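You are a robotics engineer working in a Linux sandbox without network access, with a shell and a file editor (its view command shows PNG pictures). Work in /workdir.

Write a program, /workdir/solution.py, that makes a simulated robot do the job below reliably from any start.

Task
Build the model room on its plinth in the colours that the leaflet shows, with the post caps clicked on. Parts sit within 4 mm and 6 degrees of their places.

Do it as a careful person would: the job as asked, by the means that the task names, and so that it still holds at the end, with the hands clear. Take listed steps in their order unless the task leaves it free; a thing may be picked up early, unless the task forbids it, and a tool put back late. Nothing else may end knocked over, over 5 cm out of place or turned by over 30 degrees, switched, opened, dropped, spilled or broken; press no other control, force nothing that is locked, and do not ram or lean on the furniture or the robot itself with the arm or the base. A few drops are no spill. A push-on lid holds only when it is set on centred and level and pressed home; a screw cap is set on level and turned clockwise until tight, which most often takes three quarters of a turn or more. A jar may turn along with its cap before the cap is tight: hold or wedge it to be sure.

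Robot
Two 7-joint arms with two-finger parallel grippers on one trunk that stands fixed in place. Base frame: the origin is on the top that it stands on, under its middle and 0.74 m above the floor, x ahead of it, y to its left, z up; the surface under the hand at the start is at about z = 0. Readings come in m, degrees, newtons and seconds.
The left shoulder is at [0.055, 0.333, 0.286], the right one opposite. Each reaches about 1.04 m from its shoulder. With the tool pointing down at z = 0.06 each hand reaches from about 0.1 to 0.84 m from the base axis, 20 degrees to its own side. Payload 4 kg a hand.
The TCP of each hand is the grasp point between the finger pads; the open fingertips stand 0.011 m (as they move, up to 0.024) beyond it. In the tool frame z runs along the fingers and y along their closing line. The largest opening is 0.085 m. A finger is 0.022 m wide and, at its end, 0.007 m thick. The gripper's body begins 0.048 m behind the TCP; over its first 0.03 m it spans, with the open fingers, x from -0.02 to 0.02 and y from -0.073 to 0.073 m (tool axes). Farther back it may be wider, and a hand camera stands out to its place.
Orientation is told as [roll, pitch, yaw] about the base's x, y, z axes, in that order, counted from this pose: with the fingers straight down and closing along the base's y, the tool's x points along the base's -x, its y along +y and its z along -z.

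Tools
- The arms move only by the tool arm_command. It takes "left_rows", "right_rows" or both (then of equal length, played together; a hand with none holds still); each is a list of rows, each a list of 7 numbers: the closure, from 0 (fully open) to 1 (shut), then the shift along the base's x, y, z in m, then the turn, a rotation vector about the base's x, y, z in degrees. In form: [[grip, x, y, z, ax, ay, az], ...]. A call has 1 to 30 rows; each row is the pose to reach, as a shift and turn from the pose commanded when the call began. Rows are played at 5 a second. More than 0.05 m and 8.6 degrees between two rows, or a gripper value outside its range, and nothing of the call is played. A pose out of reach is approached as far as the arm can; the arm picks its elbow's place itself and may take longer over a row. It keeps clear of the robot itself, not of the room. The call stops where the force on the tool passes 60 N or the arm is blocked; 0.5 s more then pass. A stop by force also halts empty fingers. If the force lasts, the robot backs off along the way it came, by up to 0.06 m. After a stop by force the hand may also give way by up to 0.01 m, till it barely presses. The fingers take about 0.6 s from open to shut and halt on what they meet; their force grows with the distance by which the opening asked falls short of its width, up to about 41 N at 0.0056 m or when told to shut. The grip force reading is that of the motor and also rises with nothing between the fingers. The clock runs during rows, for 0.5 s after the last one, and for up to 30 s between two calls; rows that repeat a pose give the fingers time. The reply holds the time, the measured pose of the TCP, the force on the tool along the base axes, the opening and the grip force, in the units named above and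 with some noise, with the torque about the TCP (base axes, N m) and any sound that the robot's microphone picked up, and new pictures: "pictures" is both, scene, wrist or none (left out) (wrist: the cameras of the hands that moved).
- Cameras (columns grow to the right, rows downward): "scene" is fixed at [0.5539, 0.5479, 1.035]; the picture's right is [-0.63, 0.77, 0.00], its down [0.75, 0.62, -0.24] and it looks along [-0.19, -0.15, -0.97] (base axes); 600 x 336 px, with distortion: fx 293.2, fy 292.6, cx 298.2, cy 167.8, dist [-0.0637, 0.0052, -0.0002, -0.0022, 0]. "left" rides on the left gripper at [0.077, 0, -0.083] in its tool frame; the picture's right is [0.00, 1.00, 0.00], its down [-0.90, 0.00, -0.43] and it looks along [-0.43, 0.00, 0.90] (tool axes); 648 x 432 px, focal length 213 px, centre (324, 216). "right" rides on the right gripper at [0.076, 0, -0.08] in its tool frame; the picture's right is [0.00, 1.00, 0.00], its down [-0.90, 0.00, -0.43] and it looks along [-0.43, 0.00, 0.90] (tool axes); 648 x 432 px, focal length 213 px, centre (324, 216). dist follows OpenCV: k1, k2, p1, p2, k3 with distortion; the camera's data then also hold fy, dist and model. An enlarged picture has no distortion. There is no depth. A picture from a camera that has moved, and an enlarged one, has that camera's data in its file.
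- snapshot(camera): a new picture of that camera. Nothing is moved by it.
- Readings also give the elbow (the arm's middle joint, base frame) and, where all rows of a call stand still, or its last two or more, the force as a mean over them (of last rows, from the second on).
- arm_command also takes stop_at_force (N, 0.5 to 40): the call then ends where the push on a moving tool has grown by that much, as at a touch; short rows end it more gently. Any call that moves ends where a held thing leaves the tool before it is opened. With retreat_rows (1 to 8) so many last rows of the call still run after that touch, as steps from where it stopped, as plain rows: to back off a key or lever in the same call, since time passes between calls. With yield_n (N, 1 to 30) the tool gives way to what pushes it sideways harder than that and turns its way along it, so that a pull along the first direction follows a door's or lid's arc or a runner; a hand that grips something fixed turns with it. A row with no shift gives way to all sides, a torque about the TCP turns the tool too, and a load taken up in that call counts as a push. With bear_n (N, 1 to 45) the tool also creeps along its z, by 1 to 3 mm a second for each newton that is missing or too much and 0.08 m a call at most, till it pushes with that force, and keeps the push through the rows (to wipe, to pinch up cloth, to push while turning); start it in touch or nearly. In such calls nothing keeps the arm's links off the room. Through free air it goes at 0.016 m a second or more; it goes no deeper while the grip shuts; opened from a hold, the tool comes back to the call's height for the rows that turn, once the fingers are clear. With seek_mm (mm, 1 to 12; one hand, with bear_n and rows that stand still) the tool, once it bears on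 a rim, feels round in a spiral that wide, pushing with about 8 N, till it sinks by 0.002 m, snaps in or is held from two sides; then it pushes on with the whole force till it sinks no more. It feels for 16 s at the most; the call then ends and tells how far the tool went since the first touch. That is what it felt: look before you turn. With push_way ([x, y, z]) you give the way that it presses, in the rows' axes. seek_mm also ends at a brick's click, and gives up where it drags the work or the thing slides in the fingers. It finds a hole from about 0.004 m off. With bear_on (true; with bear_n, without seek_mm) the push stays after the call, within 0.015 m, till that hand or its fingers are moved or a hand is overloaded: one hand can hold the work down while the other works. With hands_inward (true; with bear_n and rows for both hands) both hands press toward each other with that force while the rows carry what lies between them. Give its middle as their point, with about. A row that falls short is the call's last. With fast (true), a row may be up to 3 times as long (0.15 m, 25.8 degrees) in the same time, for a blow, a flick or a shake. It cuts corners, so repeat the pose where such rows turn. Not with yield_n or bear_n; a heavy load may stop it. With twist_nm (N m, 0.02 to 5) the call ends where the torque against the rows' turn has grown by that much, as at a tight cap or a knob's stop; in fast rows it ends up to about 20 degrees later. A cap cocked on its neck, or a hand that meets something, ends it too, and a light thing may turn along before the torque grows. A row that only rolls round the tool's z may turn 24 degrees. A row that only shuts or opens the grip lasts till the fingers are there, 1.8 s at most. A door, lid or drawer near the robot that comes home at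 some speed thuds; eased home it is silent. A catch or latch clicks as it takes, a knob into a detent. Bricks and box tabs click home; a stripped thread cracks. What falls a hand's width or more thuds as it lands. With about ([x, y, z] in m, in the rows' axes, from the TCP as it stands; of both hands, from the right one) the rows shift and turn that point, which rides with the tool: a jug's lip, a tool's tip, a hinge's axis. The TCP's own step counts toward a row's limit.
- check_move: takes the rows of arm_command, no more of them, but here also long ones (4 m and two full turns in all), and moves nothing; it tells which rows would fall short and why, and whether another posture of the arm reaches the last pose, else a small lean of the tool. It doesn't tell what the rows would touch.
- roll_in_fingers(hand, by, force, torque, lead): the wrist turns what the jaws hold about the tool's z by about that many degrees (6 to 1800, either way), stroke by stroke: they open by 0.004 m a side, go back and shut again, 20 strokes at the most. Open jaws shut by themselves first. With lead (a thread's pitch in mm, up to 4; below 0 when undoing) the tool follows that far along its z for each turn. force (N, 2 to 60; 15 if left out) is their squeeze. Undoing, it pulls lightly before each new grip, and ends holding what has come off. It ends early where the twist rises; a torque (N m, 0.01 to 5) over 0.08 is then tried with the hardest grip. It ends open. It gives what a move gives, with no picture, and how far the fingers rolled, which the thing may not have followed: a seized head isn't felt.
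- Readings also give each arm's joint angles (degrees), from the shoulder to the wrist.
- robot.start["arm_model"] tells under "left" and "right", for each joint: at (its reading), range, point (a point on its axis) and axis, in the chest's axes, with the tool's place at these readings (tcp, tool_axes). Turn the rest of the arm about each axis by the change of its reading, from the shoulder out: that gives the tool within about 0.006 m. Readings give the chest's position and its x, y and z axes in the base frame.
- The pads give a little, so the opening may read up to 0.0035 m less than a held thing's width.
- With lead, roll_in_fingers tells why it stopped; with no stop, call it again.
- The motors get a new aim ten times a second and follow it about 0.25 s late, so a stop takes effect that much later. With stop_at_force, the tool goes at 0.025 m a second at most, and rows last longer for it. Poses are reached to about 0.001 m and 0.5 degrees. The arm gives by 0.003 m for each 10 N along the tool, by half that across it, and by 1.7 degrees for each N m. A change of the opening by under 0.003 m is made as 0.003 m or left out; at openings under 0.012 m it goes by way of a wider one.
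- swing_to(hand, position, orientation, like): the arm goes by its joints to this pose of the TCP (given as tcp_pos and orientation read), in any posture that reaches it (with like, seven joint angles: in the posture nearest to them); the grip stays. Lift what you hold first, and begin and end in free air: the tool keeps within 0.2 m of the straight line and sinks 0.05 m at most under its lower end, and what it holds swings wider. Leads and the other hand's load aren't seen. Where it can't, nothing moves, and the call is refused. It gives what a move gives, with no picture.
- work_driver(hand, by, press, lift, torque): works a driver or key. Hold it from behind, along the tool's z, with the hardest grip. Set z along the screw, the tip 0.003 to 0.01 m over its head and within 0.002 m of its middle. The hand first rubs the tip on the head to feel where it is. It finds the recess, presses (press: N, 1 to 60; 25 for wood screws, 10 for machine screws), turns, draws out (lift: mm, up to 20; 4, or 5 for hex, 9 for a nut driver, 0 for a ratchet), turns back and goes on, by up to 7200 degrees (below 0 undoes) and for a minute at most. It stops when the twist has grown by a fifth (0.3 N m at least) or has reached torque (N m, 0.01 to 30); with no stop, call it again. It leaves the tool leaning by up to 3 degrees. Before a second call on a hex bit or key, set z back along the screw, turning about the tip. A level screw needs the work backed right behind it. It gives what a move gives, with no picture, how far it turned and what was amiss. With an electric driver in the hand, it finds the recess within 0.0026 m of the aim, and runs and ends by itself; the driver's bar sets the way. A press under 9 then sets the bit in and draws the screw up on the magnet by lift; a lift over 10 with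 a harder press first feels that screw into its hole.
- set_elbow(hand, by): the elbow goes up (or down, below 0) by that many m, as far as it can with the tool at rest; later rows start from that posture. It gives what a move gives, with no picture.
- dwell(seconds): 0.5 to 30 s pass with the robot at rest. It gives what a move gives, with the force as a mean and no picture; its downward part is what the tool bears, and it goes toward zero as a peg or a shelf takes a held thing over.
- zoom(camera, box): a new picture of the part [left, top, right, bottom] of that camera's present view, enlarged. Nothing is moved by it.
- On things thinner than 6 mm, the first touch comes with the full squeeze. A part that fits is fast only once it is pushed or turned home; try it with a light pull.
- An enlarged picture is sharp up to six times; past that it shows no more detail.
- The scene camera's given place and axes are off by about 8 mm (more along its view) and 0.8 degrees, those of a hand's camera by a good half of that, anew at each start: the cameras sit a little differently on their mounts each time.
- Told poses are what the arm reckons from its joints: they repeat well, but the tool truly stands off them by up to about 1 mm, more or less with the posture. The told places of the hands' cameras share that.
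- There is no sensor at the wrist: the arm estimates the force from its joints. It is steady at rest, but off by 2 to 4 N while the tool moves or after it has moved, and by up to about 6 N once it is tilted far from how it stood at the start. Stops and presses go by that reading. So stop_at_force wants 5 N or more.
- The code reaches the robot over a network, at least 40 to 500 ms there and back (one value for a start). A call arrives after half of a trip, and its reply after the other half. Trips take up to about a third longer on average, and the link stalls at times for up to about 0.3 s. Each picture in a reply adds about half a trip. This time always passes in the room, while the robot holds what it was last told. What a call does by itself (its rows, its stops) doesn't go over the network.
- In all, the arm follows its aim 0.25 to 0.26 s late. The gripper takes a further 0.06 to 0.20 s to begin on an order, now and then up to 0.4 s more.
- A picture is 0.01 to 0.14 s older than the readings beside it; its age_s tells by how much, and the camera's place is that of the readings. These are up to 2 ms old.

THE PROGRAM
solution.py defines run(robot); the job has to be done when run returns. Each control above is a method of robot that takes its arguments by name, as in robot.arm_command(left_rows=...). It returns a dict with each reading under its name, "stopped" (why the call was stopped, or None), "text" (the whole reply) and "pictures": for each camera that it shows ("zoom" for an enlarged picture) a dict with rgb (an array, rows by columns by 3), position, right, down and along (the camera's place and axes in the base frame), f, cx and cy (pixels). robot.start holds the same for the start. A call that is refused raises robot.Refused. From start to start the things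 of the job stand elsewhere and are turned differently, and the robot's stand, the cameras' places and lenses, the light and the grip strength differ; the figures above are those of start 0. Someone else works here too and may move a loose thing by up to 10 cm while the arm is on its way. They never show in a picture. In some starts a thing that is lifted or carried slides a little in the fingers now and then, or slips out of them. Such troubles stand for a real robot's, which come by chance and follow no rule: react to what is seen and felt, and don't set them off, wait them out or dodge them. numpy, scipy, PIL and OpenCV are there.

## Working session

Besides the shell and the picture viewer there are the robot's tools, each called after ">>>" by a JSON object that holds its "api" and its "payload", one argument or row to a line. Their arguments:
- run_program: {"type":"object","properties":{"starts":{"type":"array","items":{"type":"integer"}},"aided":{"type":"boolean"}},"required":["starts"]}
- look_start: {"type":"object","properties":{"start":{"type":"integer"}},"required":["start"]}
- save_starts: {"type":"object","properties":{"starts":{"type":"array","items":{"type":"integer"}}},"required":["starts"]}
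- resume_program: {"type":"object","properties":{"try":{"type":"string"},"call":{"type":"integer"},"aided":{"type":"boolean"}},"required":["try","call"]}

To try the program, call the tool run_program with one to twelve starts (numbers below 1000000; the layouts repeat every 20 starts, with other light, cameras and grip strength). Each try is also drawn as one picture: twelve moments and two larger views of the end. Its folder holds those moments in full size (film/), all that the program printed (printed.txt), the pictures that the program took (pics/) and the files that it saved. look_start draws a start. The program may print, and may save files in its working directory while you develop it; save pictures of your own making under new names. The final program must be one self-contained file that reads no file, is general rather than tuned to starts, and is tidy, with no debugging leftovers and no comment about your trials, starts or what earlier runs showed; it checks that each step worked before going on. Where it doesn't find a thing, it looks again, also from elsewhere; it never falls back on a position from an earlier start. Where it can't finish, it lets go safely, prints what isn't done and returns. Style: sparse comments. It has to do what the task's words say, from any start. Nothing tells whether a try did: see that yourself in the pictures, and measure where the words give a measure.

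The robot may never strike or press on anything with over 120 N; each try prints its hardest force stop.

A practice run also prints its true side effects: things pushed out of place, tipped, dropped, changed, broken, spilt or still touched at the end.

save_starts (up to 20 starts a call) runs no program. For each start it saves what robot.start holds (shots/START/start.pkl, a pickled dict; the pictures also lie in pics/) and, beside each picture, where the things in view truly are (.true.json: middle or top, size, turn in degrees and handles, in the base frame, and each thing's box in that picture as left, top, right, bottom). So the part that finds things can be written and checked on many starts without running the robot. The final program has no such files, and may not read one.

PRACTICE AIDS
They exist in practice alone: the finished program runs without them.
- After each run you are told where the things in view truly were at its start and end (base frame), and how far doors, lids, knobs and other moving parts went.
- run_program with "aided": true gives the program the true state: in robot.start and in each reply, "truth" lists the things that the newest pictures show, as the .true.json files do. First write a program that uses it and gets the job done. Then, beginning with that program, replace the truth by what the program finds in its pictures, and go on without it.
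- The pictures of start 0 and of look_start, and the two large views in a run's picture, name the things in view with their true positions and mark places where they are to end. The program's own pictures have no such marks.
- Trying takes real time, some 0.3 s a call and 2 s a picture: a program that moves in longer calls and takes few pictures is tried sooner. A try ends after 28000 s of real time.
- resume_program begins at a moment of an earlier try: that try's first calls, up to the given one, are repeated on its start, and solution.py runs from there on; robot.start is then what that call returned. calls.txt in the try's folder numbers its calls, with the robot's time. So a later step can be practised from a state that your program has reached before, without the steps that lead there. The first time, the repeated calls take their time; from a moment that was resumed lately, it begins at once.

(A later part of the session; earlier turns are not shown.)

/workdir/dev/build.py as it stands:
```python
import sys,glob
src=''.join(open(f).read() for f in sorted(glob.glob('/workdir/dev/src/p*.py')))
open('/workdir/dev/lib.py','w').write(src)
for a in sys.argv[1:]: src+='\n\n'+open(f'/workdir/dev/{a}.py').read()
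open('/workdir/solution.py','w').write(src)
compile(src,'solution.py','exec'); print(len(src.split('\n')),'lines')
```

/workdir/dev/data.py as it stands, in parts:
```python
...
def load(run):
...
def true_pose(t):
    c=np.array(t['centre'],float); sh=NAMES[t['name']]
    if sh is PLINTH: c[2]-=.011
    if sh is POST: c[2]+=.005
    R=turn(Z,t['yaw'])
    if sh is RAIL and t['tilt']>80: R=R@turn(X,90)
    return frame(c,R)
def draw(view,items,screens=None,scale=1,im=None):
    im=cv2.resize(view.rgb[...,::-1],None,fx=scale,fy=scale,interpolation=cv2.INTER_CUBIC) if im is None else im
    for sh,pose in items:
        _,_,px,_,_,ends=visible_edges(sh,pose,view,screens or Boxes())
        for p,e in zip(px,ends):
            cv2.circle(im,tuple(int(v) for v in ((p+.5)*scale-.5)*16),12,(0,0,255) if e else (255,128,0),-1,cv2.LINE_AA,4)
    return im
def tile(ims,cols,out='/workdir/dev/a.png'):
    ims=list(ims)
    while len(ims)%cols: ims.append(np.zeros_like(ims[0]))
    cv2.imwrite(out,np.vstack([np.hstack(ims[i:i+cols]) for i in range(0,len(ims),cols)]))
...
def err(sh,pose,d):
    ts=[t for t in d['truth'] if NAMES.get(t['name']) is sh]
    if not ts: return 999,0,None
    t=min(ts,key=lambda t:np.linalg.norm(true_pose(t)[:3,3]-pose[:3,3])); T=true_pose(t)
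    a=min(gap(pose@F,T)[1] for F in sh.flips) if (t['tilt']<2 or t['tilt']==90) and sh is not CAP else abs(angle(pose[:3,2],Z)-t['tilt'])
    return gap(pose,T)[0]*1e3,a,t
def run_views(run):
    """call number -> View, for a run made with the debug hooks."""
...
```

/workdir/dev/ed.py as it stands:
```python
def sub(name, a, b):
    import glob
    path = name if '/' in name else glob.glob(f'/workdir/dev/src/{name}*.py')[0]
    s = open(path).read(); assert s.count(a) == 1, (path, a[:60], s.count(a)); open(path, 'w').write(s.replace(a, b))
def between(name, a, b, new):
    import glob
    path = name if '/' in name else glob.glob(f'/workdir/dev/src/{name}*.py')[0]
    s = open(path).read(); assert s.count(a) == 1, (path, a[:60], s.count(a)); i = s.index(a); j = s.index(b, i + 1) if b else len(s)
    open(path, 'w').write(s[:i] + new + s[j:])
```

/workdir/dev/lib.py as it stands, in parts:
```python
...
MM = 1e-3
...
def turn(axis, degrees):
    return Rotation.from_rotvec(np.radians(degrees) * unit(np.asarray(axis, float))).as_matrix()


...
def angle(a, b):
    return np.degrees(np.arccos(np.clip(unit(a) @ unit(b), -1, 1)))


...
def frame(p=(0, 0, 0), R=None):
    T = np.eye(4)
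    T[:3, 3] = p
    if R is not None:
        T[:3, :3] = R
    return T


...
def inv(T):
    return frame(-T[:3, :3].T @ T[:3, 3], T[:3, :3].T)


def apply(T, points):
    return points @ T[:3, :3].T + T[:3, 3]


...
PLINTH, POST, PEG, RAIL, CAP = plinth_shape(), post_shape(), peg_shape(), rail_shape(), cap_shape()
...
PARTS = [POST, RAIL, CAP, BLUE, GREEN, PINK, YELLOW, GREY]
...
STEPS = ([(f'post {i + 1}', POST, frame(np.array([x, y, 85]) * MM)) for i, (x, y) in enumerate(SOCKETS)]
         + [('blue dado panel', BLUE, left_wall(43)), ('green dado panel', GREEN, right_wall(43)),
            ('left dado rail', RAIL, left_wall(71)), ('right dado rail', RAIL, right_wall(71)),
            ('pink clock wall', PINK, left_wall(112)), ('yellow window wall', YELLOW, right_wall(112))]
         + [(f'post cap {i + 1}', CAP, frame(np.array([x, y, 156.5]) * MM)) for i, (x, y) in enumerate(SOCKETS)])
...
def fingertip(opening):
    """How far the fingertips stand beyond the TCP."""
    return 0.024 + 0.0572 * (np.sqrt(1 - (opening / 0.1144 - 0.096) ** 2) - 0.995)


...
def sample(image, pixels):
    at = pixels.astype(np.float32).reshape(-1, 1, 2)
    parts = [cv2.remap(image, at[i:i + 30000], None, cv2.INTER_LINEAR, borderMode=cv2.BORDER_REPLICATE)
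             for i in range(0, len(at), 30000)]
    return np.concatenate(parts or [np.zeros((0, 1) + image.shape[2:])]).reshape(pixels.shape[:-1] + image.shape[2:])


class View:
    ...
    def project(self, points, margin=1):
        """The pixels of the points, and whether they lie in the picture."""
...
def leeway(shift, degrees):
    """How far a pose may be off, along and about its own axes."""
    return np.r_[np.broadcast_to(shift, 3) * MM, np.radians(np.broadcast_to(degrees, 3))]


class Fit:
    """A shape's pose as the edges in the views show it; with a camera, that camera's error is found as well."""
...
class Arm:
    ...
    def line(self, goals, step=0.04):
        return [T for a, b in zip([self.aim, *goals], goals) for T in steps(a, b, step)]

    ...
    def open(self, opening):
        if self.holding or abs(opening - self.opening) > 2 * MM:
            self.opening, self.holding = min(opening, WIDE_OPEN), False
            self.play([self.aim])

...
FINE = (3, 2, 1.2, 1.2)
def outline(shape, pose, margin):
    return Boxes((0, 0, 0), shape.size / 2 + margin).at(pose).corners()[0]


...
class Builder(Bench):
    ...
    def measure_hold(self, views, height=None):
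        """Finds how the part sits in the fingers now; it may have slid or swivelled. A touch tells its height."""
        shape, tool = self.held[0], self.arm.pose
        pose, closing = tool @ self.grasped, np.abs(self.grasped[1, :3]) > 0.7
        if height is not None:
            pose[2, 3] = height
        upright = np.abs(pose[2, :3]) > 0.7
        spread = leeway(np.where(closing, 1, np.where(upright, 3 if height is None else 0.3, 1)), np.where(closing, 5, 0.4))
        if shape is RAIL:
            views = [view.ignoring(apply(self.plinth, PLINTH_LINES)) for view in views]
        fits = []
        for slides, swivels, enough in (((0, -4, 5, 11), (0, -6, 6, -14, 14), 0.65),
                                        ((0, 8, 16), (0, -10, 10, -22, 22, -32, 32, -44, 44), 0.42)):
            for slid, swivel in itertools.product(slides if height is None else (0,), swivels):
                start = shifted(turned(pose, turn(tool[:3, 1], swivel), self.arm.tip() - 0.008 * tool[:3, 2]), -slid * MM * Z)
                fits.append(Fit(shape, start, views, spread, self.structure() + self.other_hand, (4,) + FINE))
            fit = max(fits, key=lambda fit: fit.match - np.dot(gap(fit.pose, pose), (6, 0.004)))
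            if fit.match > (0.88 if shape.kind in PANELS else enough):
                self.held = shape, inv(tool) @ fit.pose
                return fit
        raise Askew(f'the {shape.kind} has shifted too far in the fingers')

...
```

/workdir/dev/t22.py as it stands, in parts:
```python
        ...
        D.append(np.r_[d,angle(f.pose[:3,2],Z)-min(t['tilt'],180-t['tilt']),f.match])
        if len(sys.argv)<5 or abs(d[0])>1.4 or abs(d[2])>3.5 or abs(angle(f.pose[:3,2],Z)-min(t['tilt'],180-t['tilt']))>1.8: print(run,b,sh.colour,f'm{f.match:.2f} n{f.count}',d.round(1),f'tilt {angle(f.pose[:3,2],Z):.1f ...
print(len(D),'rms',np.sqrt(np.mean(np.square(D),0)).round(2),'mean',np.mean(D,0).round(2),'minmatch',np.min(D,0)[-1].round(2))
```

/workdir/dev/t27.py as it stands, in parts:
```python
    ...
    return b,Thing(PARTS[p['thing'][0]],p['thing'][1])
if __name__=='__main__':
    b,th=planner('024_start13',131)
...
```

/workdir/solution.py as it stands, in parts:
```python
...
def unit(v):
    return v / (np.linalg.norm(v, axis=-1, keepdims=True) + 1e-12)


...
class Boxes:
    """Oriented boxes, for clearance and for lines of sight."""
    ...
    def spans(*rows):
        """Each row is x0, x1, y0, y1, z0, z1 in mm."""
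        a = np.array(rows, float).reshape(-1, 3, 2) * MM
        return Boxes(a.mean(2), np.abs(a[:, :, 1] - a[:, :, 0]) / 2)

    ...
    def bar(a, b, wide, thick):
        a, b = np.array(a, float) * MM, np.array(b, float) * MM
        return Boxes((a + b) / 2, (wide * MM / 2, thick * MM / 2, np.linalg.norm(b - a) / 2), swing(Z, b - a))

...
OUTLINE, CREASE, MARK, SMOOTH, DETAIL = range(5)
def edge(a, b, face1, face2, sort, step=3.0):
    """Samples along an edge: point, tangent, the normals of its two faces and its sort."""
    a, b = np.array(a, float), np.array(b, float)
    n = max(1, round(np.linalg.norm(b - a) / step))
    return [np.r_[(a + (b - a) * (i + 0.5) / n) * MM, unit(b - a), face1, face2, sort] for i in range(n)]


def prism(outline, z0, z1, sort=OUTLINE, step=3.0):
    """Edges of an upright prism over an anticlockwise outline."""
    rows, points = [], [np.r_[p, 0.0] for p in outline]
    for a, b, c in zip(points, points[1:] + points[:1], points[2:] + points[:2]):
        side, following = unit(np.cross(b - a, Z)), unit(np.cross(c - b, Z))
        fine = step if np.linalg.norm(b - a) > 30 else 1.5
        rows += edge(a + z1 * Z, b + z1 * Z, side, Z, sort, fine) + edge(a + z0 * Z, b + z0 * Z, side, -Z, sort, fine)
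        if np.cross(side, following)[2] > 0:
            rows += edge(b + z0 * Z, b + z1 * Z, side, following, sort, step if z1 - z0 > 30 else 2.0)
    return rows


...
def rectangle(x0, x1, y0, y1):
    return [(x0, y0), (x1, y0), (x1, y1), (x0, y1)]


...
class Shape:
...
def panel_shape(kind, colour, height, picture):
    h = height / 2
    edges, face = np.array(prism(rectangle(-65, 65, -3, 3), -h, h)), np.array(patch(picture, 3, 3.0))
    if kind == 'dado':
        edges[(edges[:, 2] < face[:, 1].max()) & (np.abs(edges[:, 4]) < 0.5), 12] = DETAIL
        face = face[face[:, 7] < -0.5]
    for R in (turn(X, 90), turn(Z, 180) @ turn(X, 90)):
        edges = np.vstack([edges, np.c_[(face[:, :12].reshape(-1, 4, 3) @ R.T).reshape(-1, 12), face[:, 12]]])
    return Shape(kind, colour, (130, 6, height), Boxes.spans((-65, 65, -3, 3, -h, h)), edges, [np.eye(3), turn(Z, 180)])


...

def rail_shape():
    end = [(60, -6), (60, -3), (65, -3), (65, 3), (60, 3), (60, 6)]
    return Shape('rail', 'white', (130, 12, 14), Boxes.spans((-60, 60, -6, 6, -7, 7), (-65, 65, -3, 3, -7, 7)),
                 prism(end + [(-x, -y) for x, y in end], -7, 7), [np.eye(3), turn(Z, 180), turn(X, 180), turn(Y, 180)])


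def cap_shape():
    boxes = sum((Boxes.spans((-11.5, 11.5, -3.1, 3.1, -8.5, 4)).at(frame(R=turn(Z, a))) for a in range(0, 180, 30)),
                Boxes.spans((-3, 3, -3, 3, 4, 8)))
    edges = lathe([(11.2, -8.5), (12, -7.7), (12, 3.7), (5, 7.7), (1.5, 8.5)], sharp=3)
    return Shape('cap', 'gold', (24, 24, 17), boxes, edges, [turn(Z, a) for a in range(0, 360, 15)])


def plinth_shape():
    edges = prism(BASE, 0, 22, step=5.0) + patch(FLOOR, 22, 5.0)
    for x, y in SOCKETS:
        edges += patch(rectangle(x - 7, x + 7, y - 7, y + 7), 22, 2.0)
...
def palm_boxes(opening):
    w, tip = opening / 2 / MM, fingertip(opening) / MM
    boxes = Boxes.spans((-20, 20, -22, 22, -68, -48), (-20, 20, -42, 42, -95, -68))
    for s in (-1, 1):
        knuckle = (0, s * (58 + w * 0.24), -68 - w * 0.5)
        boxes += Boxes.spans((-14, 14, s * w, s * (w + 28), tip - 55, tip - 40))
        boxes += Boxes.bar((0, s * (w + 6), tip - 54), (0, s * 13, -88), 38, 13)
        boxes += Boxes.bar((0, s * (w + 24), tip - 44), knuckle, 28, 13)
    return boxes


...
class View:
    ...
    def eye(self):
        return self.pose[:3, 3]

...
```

```bash
cd /workdir/runs/024_start6 && python3 -c "
import cv2,numpy as np
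ims=[cv2.imread(f'o{n:04d}_hold.jpg') for n in (329,330,362,363)]
cv2.imwrite('/workdir/dev/a.png',np.vstack([np.hstack(ims[:2]),np.hstack(ims[2:])]))"; awk -F'[][]' '$2>=321 && $2<=366' moves.txt | cut -c1-110
```

```text
[322] arm l  (358.3,93.6,112.8) F (0.2,-1.1,0.7) w 0.0221  
[324] arm l  (358.4,93.6,113.2) F (0.1,-1.0,0.9) w 0.0221  
[325] arm l stop=7 (358.3,93.0,71.3) F (-0.5,-0.3,0.0) w 0.0221  
[326] arm l  (358.3,93.0,71.3) F (-0.5,-0.3,-0.2) w 0.0059  
[327] arm l  (358.5,92.7,98.9) F (-0.9,-2.0,-1.2) w 0.0059  
[328] arm l  (445.6,328.3,254.6) F (-1.2,-1.4,-0.3) w 0.0059  
[331] arm l  (444.7,329.3,234.8) F (-1.5,-0.7,-1.0) w 0.0059  
[334] arm l  (444.3,327.8,227.8) F (-0.7,-0.3,-0.4) w 0.0059  
[337] arm l  (444.4,329.3,235.6) F (0.0,-0.3,-0.2) w 0.0059  
[340] arm l  (444.6,328.6,228.0) F (1.3,-2.3,0.0) w 0.0059  
[341] arm l stop=9 (444.7,328.7,222.6) F (-0.8,-0.3,0.1) w 0.0059  
[342] arm l stop=9 (444.3,328.9,208.4) F (-1.1,-0.6,5.1) w 0.0059  
[343] arm l  (444.0,328.7,231.2) F (0.2,-0.2,-0.4) w 0.0059  
[344] arm l  (446.0,327.3,256.4) F (1.1,-0.1,-1.2) w 0.0059  
[345] arm l  (445.8,327.6,256.3) F (-0.1,-0.9,0.1) w 0.0059  
[348] arm l  (445.0,329.6,235.0) F (1.1,-1.0,-0.7) w 0.0059  
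[351] arm l  (445.4,328.9,237.1) F (-0.1,0.1,-0.9) w 0.0059  
[352] arm l stop=9 (445.0,328.8,230.8) F (-0.7,-0.6,0.3) w 0.0059  
[353] arm l stop=9 (444.6,328.5,215.4) F (-1.3,-0.5,-0.6) w 0.0059  
[354] arm l stop=9 (445.1,328.9,209.6) F (-0.2,-2.2,-0.4) w 0.0059  
[355] arm l stop=9 (445.6,329.0,205.4) F (-0.9,-1.4,4.4) w 0.0059  
[356] arm l  (444.9,329.6,240.7) F (-1.0,-1.2,-1.7) w 0.0059  
[357] arm l  (444.8,327.9,265.0) F (0.0,-1.2,0.2) w 0.0059  
[358] arm l  (444.5,327.0,265.0) F (-0.2,-0.5,-0.7) w 0.0059  
[361] arm l  (443.5,327.7,235.0) F (-1.2,-1.0,-1.0) w 0.0059  
[364] arm l  (444.6,327.2,237.4) F (-1.9,-1.3,-1.0) w 0.0059  
[365] arm l stop=9 (444.4,327.2,231.8) F (-0.1,-1.0,0.3) w 0.0059  
[366] arm l stop=9 (445.1,327.9,215.5) F (0.3,0.2,-0.1) w 0.0059  
```

View /workdir/dev/a.png

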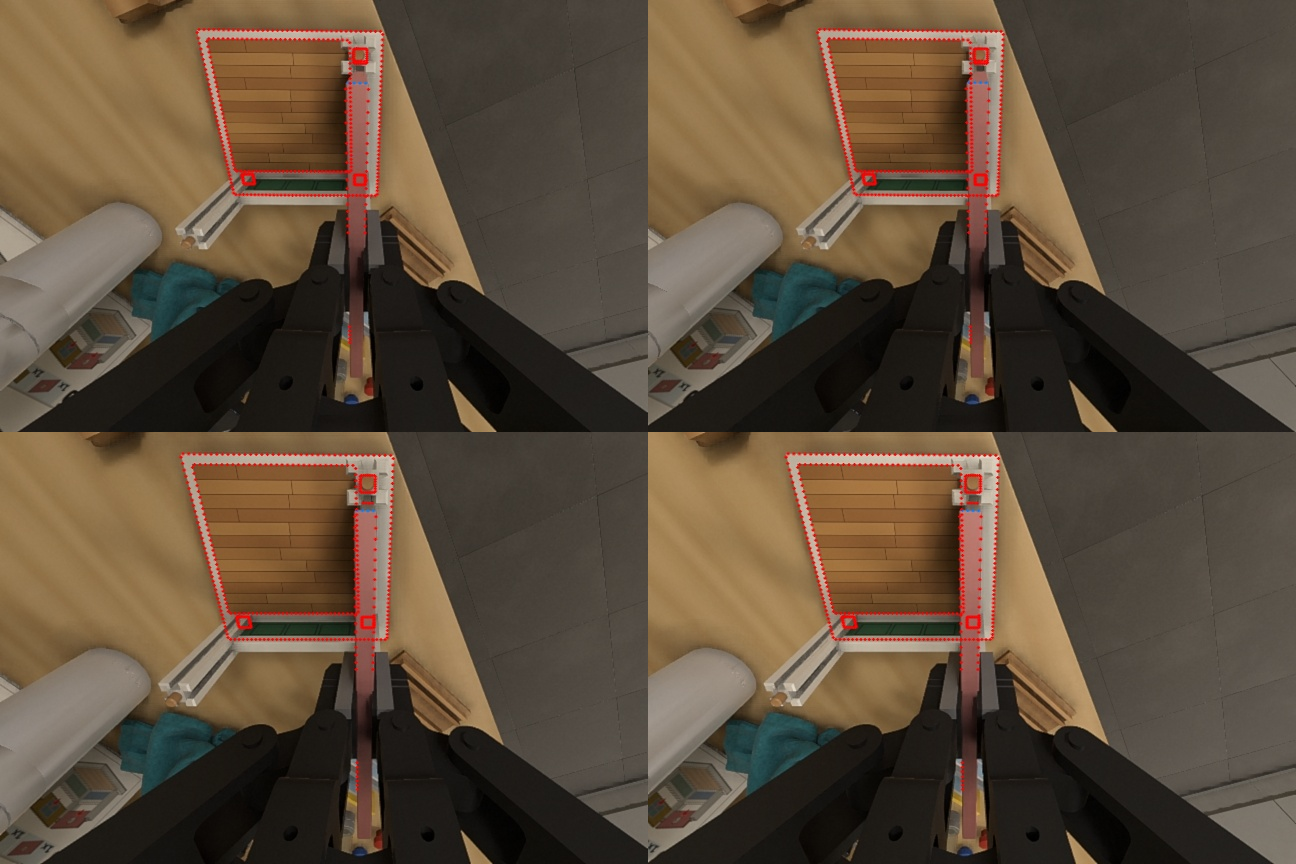

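```bash
cd /workdir/dev && cat > t29.py <<'EOF'
from data import *
ims=[]
for run,kind in [('024_start6','wall'),('024_start0','rail'),('024_start19','rail'),('024_start9','dado'),('024_start0','wall'),('024_start7','rail'),('024_start3','rail'),('024_start10','wall')]:
    V=run_views(run)
    n=[n for n,v in V.items() if v.m['held'] and PARTS[v.m['held'][0]].kind==kind][3]
    v=V[n]; sh=PARTS[v.m['held'][0]]; pose=v.m['tool']@v.m['held'][1]
    im=draw(v,[(sh,pose)],scale=2)
    px=v.project(outline(sh,pose,0))[0]; c=int(np.median(px[:,0])*2)
    crop=im[:,max(0,c-80):max(0,c-80)+160].copy()
    cv2.putText(crop,f'{run[9:]}:{n} f{v.f[0]:.0f} {(v.camera.mount@v.camera.error)[1,3]*0+ (inv(v.m["tool"])@v.pose)[1,3]*1e3:.1f}',(2,14),0,.45,(255,255,255))
    ims.append(crop)
tile(ims,8)
EOF
python3 t29.py
```

```text
(no output)
```

View /workdir/dev/a.png

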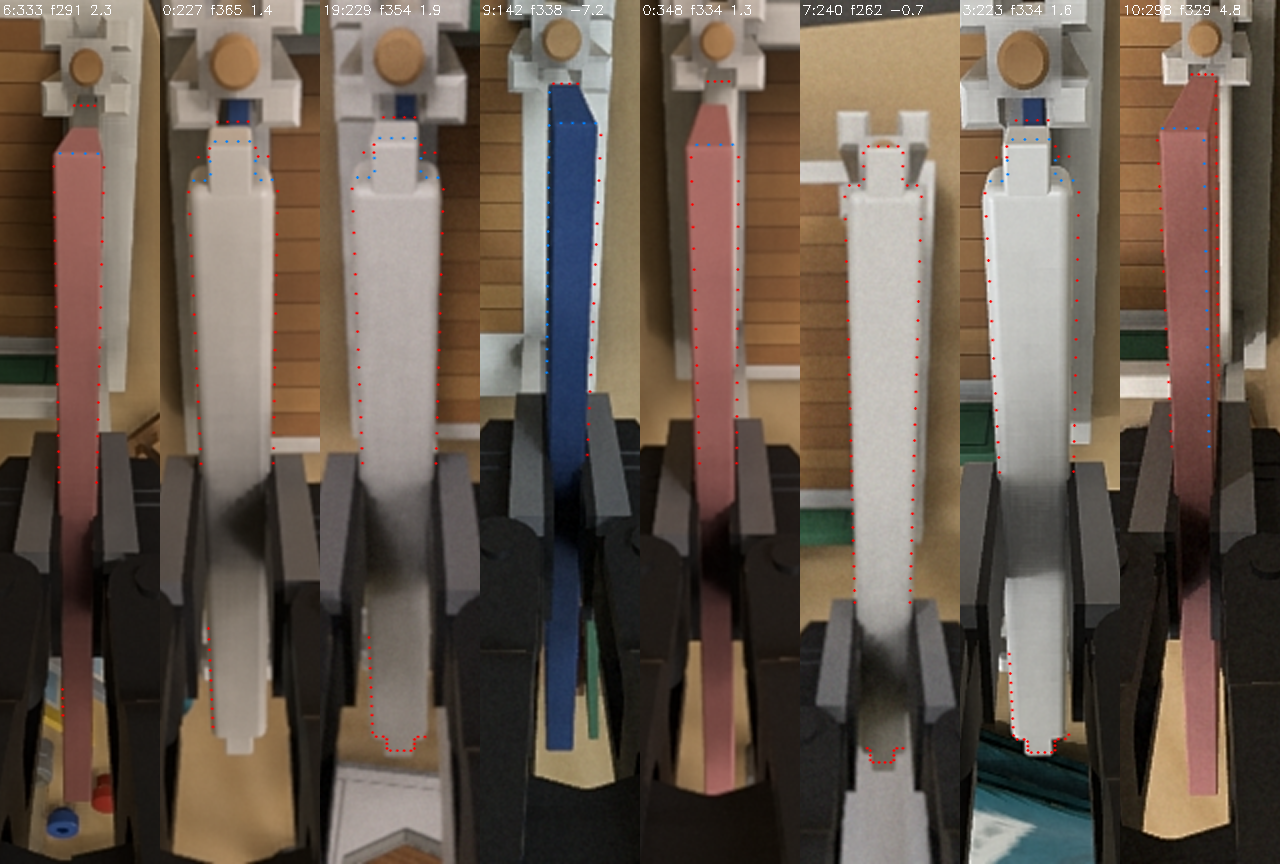

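```bash
cd /workdir/dev && cat > t30.py <<'EOF'
from data import *
# rectified strips of lying rails from the pick pictures
ims=[]
for run in ['024_start0','024_start3','024_start5','024_start6','024_start7','024_start9','024_start12','024_start8']:
    V=run_views(run)
    log=open(f'/workdir/runs/{run}/log.txt').read()
    import re
    for m in re.finditer(r'\[(\d+)\]  pick rail/whi q\S+ s\S+ n\d+ \((\S+),(\S+),(\S+)\)y(\S+)t(\S+) true',log):
        n0=int(m.group(1)); p=np.array([float(m.group(i)) for i in (2,3,4)])*MM; yaw=float(m.group(5)); t=float(m.group(6))
        if t>1: continue
        n=min(k for k in V if k>n0); v=V[n]
        pose=frame(p,turn(Z,yaw))
        f=Fit(RAIL,pose,[v],leeway((4,4,.3),(.1,.1,3)),None,(4,)+FINE)
        xs=np.arange(-70,70,.125); ys=np.arange(-9,9,.125)
        g=np.stack(np.meshgrid(xs,ys,[7.]),-1)[:,:,0]*MM
        im=sample(v.rgb.astype(np.float32),v.project(apply(f.pose,g))[0]).astype(np.uint8)[...,::-1].copy()
        for x in (-65,-60,60,65): cv2.line(im,(int((x+70)*8),0),(int((x+70)*8),20),(0,0,255))
        for y in (-6,-3,3,6): cv2.line(im,(0,int((y+9)*8)),(20,int((y+9)*8)),(0,0,255)); cv2.line(im,(1100,int((y+9)*8)),(1120,int((y+9)*8)),(0,0,255))
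        cv2.putText(im,f'{run} z{p[2]*1e3:.1f} cam{np.round(apply(inv(f.pose),v.eye)*1e3)}',(300,70),0,.5,(0,0,0))
        ims.append(im)
tile(ims[:8],1)
EOF
python3 t30.py; python3 - <<'EOF'
import json,glob
for t in json.load(open(glob.glob('/workdir/shots/0/pics/*scene.true.json')[0]))[:60] if True else []:
    if isinstance(t,dict) and any(k in t.get('name','') for k in ('rail','wall','dado')): print({k:v for k,v in t.items() if k in('name','size')})
EOF
```

```text
Traceback (most recent call last):
  File "<stdin>", line 2, in <module>
KeyError: slice(None, 60, None)
```

View /workdir/dev/a.png

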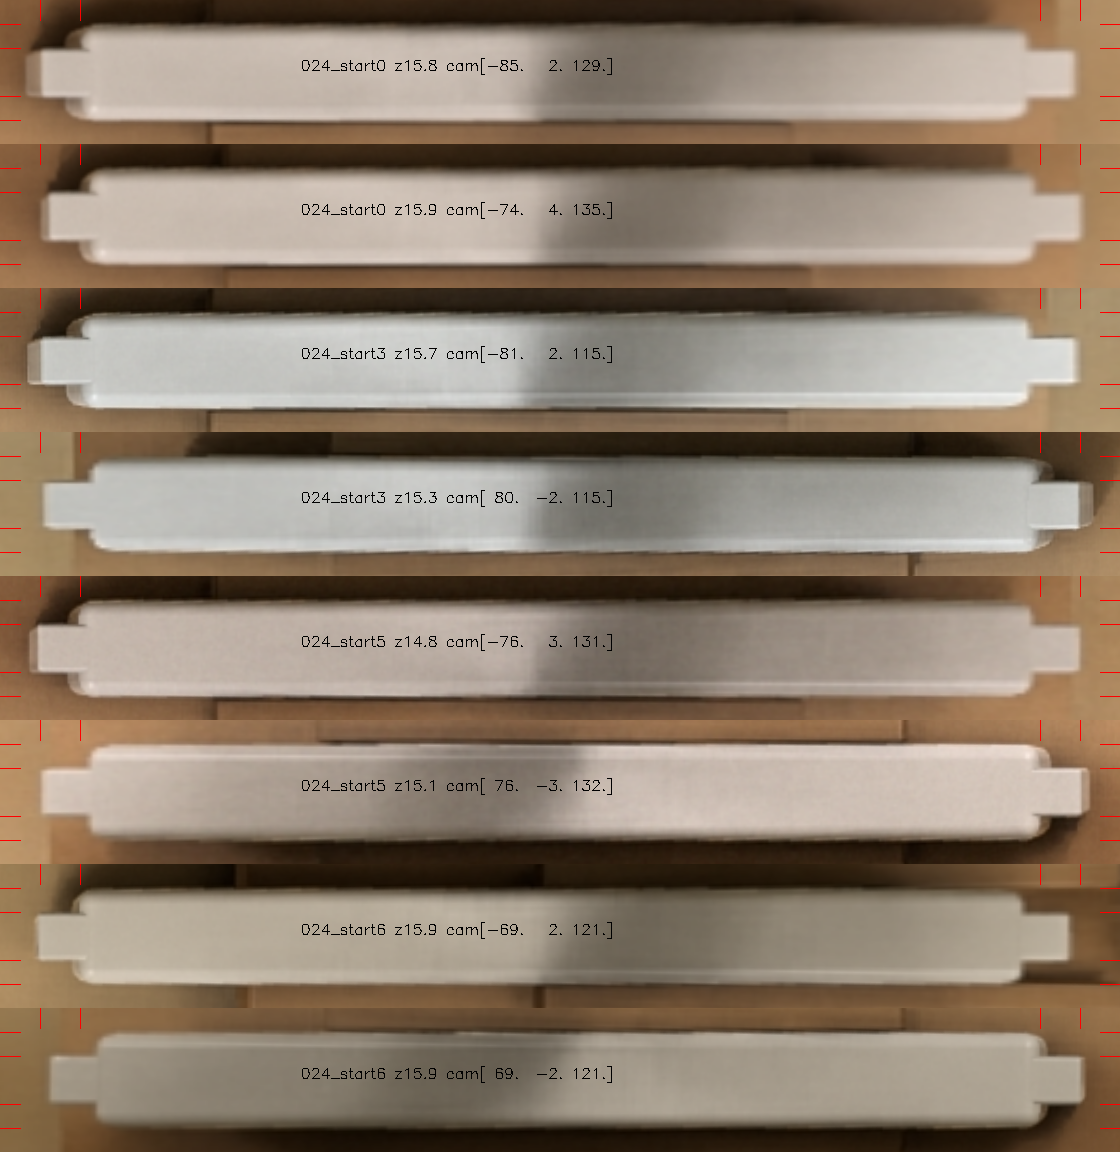

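```bash
cd /workdir/dev && cat ed.py && cat > t31.py <<'EOF'
from data import *
# where does the palm's edge lie, seen between the fingers?
for run in sorted(glob.glob('/workdir/runs/024_start*')):
    run=run.split('/')[-1]; V=run_views(run)
    ns=[n for n,v in V.items() if v.m['held'] and PARTS[v.m['held'][0]].kind in('dado','wall','rail')]
    zs=np.arange(-75,-35,.25); out=[]
    prof=[]
    for n in ns:
        v=V[n]; pts=apply(v.m['tool'],np.c_[np.full(len(zs),20.),np.zeros(len(zs)),zs]*MM)
        px,ins=v.project(pts); prof.append(np.where(ins,sample(v.rgb.astype(np.float32),px).max(1),0))
    if not prof: continue
    p=np.max(prof,0); print(run,'first bright z',zs[np.argmax(p>75)],'cam',np.round(apply(inv(v.m['tool']),v.eye)*1e3,1), 'dark',np.round(np.median(p[p>0][:20])))
EOF
python3 t31.py; for k in wall dado rail; do python3 t22.py $k $(cd ../runs; ls -d 024_start*) | tail -1; done
```

```text
def sub(name, a, b):
    import glob
    path = name if '/' in name else glob.glob(f'/workdir/dev/src/{name}*.py')[0]
    s = open(path).read(); assert s.count(a) == 1, (path, a[:60], s.count(a)); open(path, 'w').write(s.replace(a, b))
def between(name, a, b, new):
    import glob
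    path = name if '/' in name else glob.glob(f'/workdir/dev/src/{name}*.py')[0]
    s = open(path).read(); assert s.count(a) == 1, (path, a[:60], s.count(a)); i = s.index(a); j = s.index(b, i + 1) if b else len(s)
    open(path, 'w').write(s[:i] + new + s[j:])
024_start0 first bright z -57.75 cam [ 75.8   1.3 -91.6] dark 29.0
024_start10 first bright z -55.75 cam [ 77.9   5.2 -83.9] dark 28.0
024_start12 first bright z -56.5 cam [ 83.5   3.7 -91.9] dark 27.0
024_start13 first bright z -54.0 cam [ 81.1   2.  -82. ] dark 190.0
024_start16 first bright z -56.0 cam [ 72.2  -4.  -82.7] dark 25.0
024_start19 first bright z -56.0 cam [ 76.3   1.4 -84. ] dark 30.0
024_start3 first bright z -55.0 cam [ 72.9   2.2 -78. ] dark 28.0
024_start5 first bright z -56.5 cam [ 75.8   3.6 -89.5] dark 31.0
024_start6 first bright z -55.5 cam [ 70.3   2.1 -78. ] dark 27.0
024_start7 first bright z -56.0 cam [ 76.5  -1.5 -82.1] dark 171.0
024_start8 first bright z -56.0 cam [ 77.6   3.4 -83.5] dark 29.0
024_start9 first bright z -55.75 cam [ 80.5  -7.  -90.2] dark 26.0
83 rms [1.45 0.58 4.34 2.3  1.03] mean [-0.91  0.28 -1.81 -0.68  1.03] minmatch 0.89
46 rms [0.57 0.59 2.17 0.7  1.1 ] mean [ 0.22 -0.06 -1.29 -0.    1.1 ] minmatch 0.89
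68 rms [0.54 0.52 1.24 1.38 0.82] mean [-0.05  0.04  0.06 -0.21  0.81] minmatch 0.59
```

```bash
cd /workdir/dev
python3 - <<'EOF'
from ed import *
sub('p2','''    boxes = Boxes.spans((-20, 20, -22, 22, -68, -48), (-20, 20, -42, 42, -95, -68))''','''    boxes = Boxes.spans((-10, 10, -22, 22, -68, -53), (-20, 20, -42, 42, -95, -68))''')
sub('p2','(-14, 14, s * w, s * (w + 28), tip - 55, tip - 40)','(-14, 14, s * (w + 3), s * (w + 28), tip - 55, tip - 40)')
sub('p2','Boxes.bar((0, s * (w + 6), tip - 54), (0, s * 13, -88), 38, 13)','Boxes.bar((0, s * (w + 9), tip - 54), (0, s * 14, -88), 38, 12)')
sub('p2','''def prism(outline, z0, z1, sort=OUTLINE, step=3.0):''','''def prism(outline, z0, z1, sort=OUTLINE, step=3.0, short=1.5):''')
sub('p2','''> 30 else 1.5''','''> 30 else short''')
sub('p2','prism(rectangle(-65, 65, -3, 3), -h, h))','prism(rectangle(-65, 65, -3, 3), -h, h, short=0.5))')
between('p2','def rail_shape():','def cap_shape','''def rail_shape():
    """A bar with rounded edges, and a sharp tongue at each end."""
    edges = [row for row in prism(rectangle(-65, 65, -3, 3), -7, 7, step=2.0, short=0.5) if abs(row[0]) > 60 * MM]
    half = np.array([60.0, 6.0, 7.0])
    for along, (i, j) in enumerate(((1, 2), (0, 2), (0, 1))):
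        for si, sj in itertools.product((-1, 1), repeat=2):
            way, u, v = np.eye(3)[along], si * np.eye(3)[i], sj * np.eye(3)[j]
            for face, other in ((u, v), (v, u)):
                middle, reach = (u + v) * half - 1.2 * other, way * (half - 1.5)
                rows = edge(middle - reach, middle + reach, face, unit(u + v), SMOOTH, 3.0 if along == 0 else 1.5)
                edges += [row for row in rows if along != 1 or abs(row[1]) > 3 * MM]
    return Shape('rail', 'white', (130, 12, 14), Boxes.spans((-59.3, 59.3, -5.5, 5.5, -6.5, 6.5), (-65, 65, -3, 3, -7, 7)),
                 edges, [np.eye(3), turn(Z, 180), turn(X, 180), turn(Y, 180)])


''')
EOF
cd .. && python3 dev/build.py && cp dev/sol_024.py solution.py && cd dev && for k in wall dado rail; do python3 t22.py $k $(cd ../runs; ls -d 024_start*) | tail -14; done
```

```text
1969 lines
024_start6 363 pink m0.98 n168 [-0.7  0.6 -4.8] tilt 4.0 true 6
024_start6 372 pink m0.94 n172 [-3.1  1.3 -0.5] tilt 0.9 true 5
024_start6 375 pink m0.94 n164 [-3.7  0.8 -5.2] tilt 0.7 true 6
024_start6 386 pink m0.93 n168 [-3.8  1.  -1.5] tilt 1.1 true 6
024_start6 396 pink m0.94 n168 [-3.6  0.7 -1.2] tilt 0.6 true 6
024_start6 413 pink m0.89 n176 [-0.1  1.   1.7] tilt 3.1 true 5
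024_start6 416 pink m0.91 n176 [-0.3  1.   2. ] tilt 3.1 true 5
024_start6 503 yellow m1.11 n176 [-3.6  0.9  4.6] tilt 0.8 true 3
024_start6 506 yellow m1.10 n176 [-1.6  0.8  1.5] tilt 2.2 true 4
024_start6 515 yellow m0.95 n180 [-1.8  0.9  4.9] tilt 0.7 true 4
024_start6 518 yellow m1.09 n180 [-2.7  0.4  4.3] tilt 0.8 true 5
024_start6 535 yellow m0.91 n184 [-0.7  0.5  1.5] tilt 1.0 true 3
024_start6 563 yellow m1.17 n172 [-1.5  0.7  1.1] tilt 0.9 true 0
86 rms [1.25 0.62 1.49 1.7  1.08] mean [-0.64  0.33  0.42 -0.6   1.08] minmatch 0.88
46 rms [0.51 0.59 0.45 0.49 1.15] mean [ 0.12 -0.07 -0.06 -0.02  1.15] minmatch 0.88
024_start0 267 white m0.75 n160 [ 0.1 -0.7  2.3] tilt 0.9 true 4
024_start19 302 white m0.72 n172 [-0.2  0.7  1.5] tilt 2.2 true 4
024_start6 249 white m0.83 n166 [0.3 1.4 2.6] tilt 2.3 true 0
024_start9 234 white m0.89 n168 [-1.6 -1.4  1.5] tilt 0.6 true 1
69 rms [0.51 0.52 0.98 0.83 0.9 ] mean [ 0.01  0.04  0.46 -0.18  0.9 ] minmatch 0.49
```

```bash
cd /workdir/dev && cat > t32.py <<'EOF'
from data import *
def holder(V,b):
    ns=sorted(V); m=V[b].m; i=ns.index(b)
    while V[ns[i-1]].m['held']: i-=1
    first=V[ns[i]].m['held'][1]; sh=PARTS[m['held'][0]]
    class A: pass
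    B=Builder.__new__(Builder); B.arm=A(); B.arm.pose=m['tool']; B.arm.width=m['width']; B.arm.tip=lambda: apply(m['tool'],fingertip(m['width'])*Z)
    B.plinth=m['plinth']; B.built={n:(s,T) for n,s,T in STEPS if n in m['built']}; B.other_hand=Boxes(); B.held=(sh,m['held'][1]); B.grasped=first
    return B
if __name__=='__main__':
    ims=[]; cache={}
    for a in sys.argv[1:]:
        run,b=a.split(':'); b=int(b); run=run if '_' in run else '024_start'+run
        V=cache.setdefault(run,None) or run_views(run); cache[run]=V
        B=holder(V,b); v=V[b]; f=B.measure_hold([V[b]]); sh=f.shape
        e,_,t=err(sh,f.pose,dict(truth=v.m['truth'])); d=f.pose[:3,:3].T@(f.pose[:3,3]-true_pose(t)[:3,3])*1e3
        print(a,f'm{f.match:.2f}',d.round(1),f'tilt {angle(f.pose[:3,2],Z):.1f} true {t["tilt"]}','hold',(B.held[1][:3,3]*1e3).round(1),'grasped',(B.grasped[:3,3]*1e3).round(1),'true',(apply(inv(v.m['tool']),true_pose(t)[:3,3])*1e3).round(1))
        im=draw(v,[(sh,f.pose)],scale=2)
        px=v.project(outline(sh,f.pose,0))[0]; c=int(np.median(px[:,0])*2)
        ims.append(im[:,max(0,c-80):max(0,c-80)+160].copy())
    tile(ims,len(ims))
EOF
python3 t32.py 6:363 6:372 6:386 6:413 6:503 6:515 6:563 0:267
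```

```text
6:363 m0.88 [ 0.3  0.6 -0.1] tilt 5.9 true 6 hold [-1.4  0.8 28.1] grasped [ 0.1 -0.5 28.3] true [-1.1  0.2 28. ]Traceback (most recent call last):
  File "/workdir/dev/t32.py", line 15, in <module>
    B=holder(V,b); v=V[b]; f=B.measure_hold([V[b]]); sh=f.shape
                             ~~~~~~~~~~~~~~^^^^^^^^
  File "/workdir/dev/lib.py", line 1688, in measure_hold
    raise Askew(f'the {shape.kind} has shifted too far in the fingers')
lib.Askew: the wall has shifted too far in the fingers
```

View /workdir/dev/a.png

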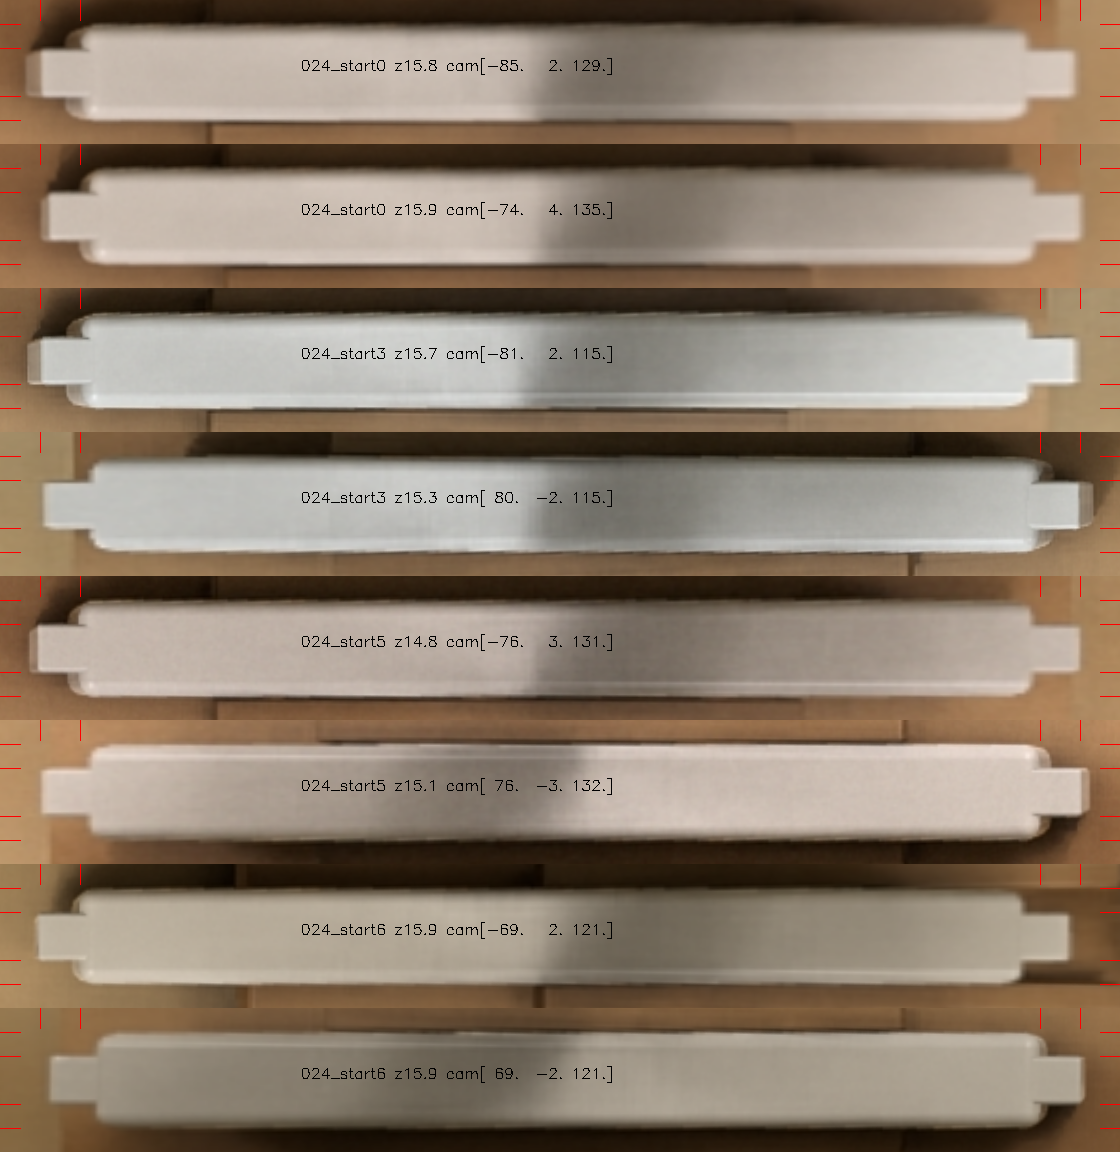

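```bash
cd /workdir/dev && sed -i 's/if fit.match > (0.88 if shape.kind in PANELS else enough):/if fit.match > enough:/' lib.py && python3 t32.py 6:363 6:372 6:386 6:413 6:503 6:515 6:563 0:267
```

```text
6:363 m0.88 [ 0.3  0.6 -0.1] tilt 5.9 true 6 hold [-1.4  0.8 28.1] grasped [ 0.1 -0.5 28.3] true [-1.1  0.2 28. ]
6:372 m0.88 [-3.1  1.3 -0.4] tilt 0.9 true 5 hold [ 1.6  0.8 28.7] grasped [ 0.1 -0.5 28.3] true [-1.5 -0.4 28.4]
6:386 m0.91 [0.  1.1 0.4] tilt 5.4 true 6 hold [-1.5  0.8 27.5] grasped [ 0.1 -0.5 28.3] true [-1.5 -0.2 27.9]
6:413 m0.89 [-0.1  1.   1.7] tilt 3.1 true 5 hold [-1.   0.8 26.5] grasped [ 0.1 -0.5 28.3] true [-1.3 -0.2 28.2]
6:503 m1.10 [-1.5  0.8  1.4] tilt 2.0 true 3 hold [ 0.4  0.6 27.9] grasped [ 0.2  0.2 27.9] true [-1.1 -0.2 29.3]
6:515 m1.03 [-2.8  0.8  5.2] tilt 0.5 true 4 hold [ 2.   0.9 23.3] grasped [ 0.2  0.2 27.9] true [-0.9  0.  28.4]
6:563 m1.10 [-1.5  0.7  1.1] tilt 0.9 true 0 hold [ 1.4  0.7 28.1] grasped [ 0.6 -0.1 27.9] true [-0.1 -0.  29.2]
0:267 m0.78 [ 0.2 -0.7  2.4] tilt 0.6 true 4 hold [ 0.  -0.2 17.7] grasped [ 0.   0.1 21. ] true [ 0.1  0.4 20.1]
```

View /workdir/dev/a.png

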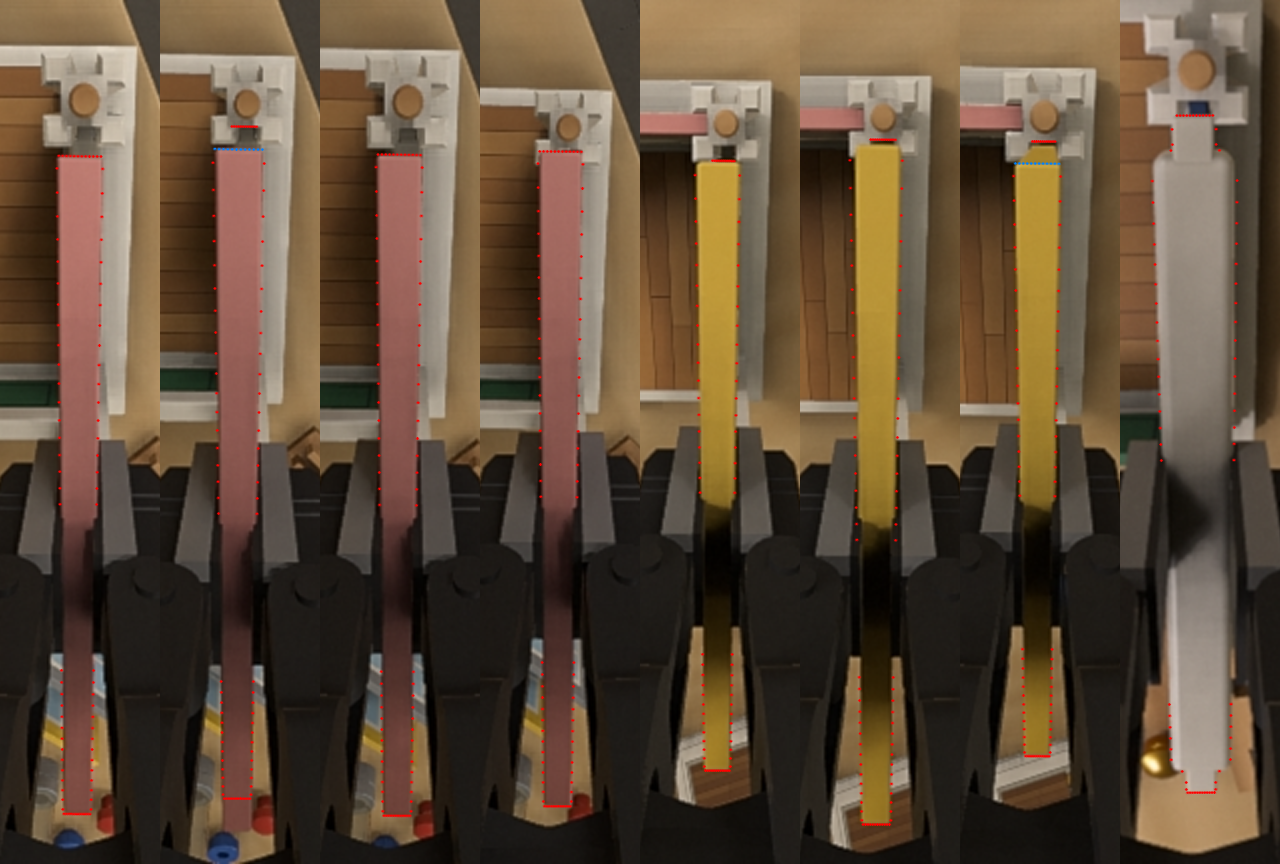

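```bash
cd /workdir && for s in 0 19 3 7 9 16; do echo "## $s"; grep -B2 "slide_in -> False" runs/024_start$s/log.txt | grep -A2 "measure_hold -> \(rail\|dado\)" | grep -v "^--\|measure_pegs" | sed -e 's/measure_hold -> //' -e 's/ s0[.0-9]* n[0-9]*//' -e 's/hold(.*//' | cut -c1-130; done
```

```text
## 0
[227]  rail/whi q0.77 (300.7,357.2,175.0)y-102.0t0.1 true(300,357,174)y78t0 
[230]  slide_in -> False tcp(301.4,359.2,172.2) seat(301.3,358.9,91.9) (0,) true(301,357,151)y78t4
[237]  rail/whi q0.84 (300.9,357.4,174.6)y-101.8t0.4 true(301,357,174)y78t1 
[240]  slide_in -> False tcp(301.5,358.0,172.9) seat(301.4,357.9,92.4) (0,) true(301,357,152)y78t3
[247]  rail/whi q0.84 (301.3,357.4,174.8)y-101.9t0.3 true(301,357,175)y78t2 
[251]  slide_in -> False tcp(302.1,357.7,166.6) seat(301.7,358.0,92.0) (0,) true(302,356,146)y78t8
[258]  rail/whi q0.79 (301.4,357.2,170.5)y-101.8t0.8 true(301,358,176)y78t3 
[262]  slide_in -> False tcp(299.3,357.3,171.6) seat(299.6,357.5,97.1) (0,) true(300,358,151)y78t4
## 19
[267]  rail/whi q0.77 (406.4,368.4,175.4)y97.4t0.2 true(407,369,175)y-83t1 
[270]  slide_in -> False tcp(409.6,353.6,172.1) seat(409.4,353.6,91.6) (0,) true(408,369,152)y-82t3
[277]  rail/whi q0.76 (406.6,367.8,174.5)y97.3t0.6 true(407,368,175)y-83t1 
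[280]  slide_in -> False tcp(410.0,354.1,172.0) seat(409.3,353.8,91.5) (0,) true(408,370,152)y-82t3
[290]  rail/whi q0.77 (406.1,368.3,174.7)y97.3t0.5 true(406,369,175)y-83t1 
[295]  slide_in -> False tcp(407.9,354.2,159.7) seat(408.1,353.7,91.8) (0,) true(406,369,143)y-82t11
## 3
[223]  rail/whi q0.85 (308.7,321.1,176.4)y119.4t1.0 true(308,322,174)y-60t0 
[226]  slide_in -> False tcp(310.8,319.8,172.5) seat(310.3,319.7,91.1) (0,) true(309,323,150)y-60t4
## 7
[286]  rail/whi q0.86 (292.1,386.8,176.7)y-93.8t0.6 true(292,386,175)y-94t1 
[289]  slide_in -> False tcp(293.2,388.5,171.2) seat(292.9,388.7,90.0) (0,) true(293,386,151)y-94t4
## 9
[184]  dado/gre q1.15 (348.7,248.1,188.9)y167.3t0.1 true(349,248,194)y167t0 
[188]  slide_in -> False tcp(350.5,246.7,202.2) seat(349.5,247.0,84.6) (0.008,) true(351,247,166)y167t2
[237]  rail/whi q0.83 (434.8,301.5,175.9)y77.3t0.9 true(434,303,175)y-103t1 
[240]  slide_in -> False tcp(435.5,301.3,173.5) seat(434.4,301.6,92.1) (0,) true(435,303,152)y-103t2
## 16
[290]  rail/whi q0.80 (338.8,262.4,176.0)y-178.4t0.5 true(339,262,175)y-178t180 
[293]  slide_in -> False tcp(340.0,262.4,170.1) seat(340.4,262.6,89.7) (0,) true(338,263,151)y-178t177
```

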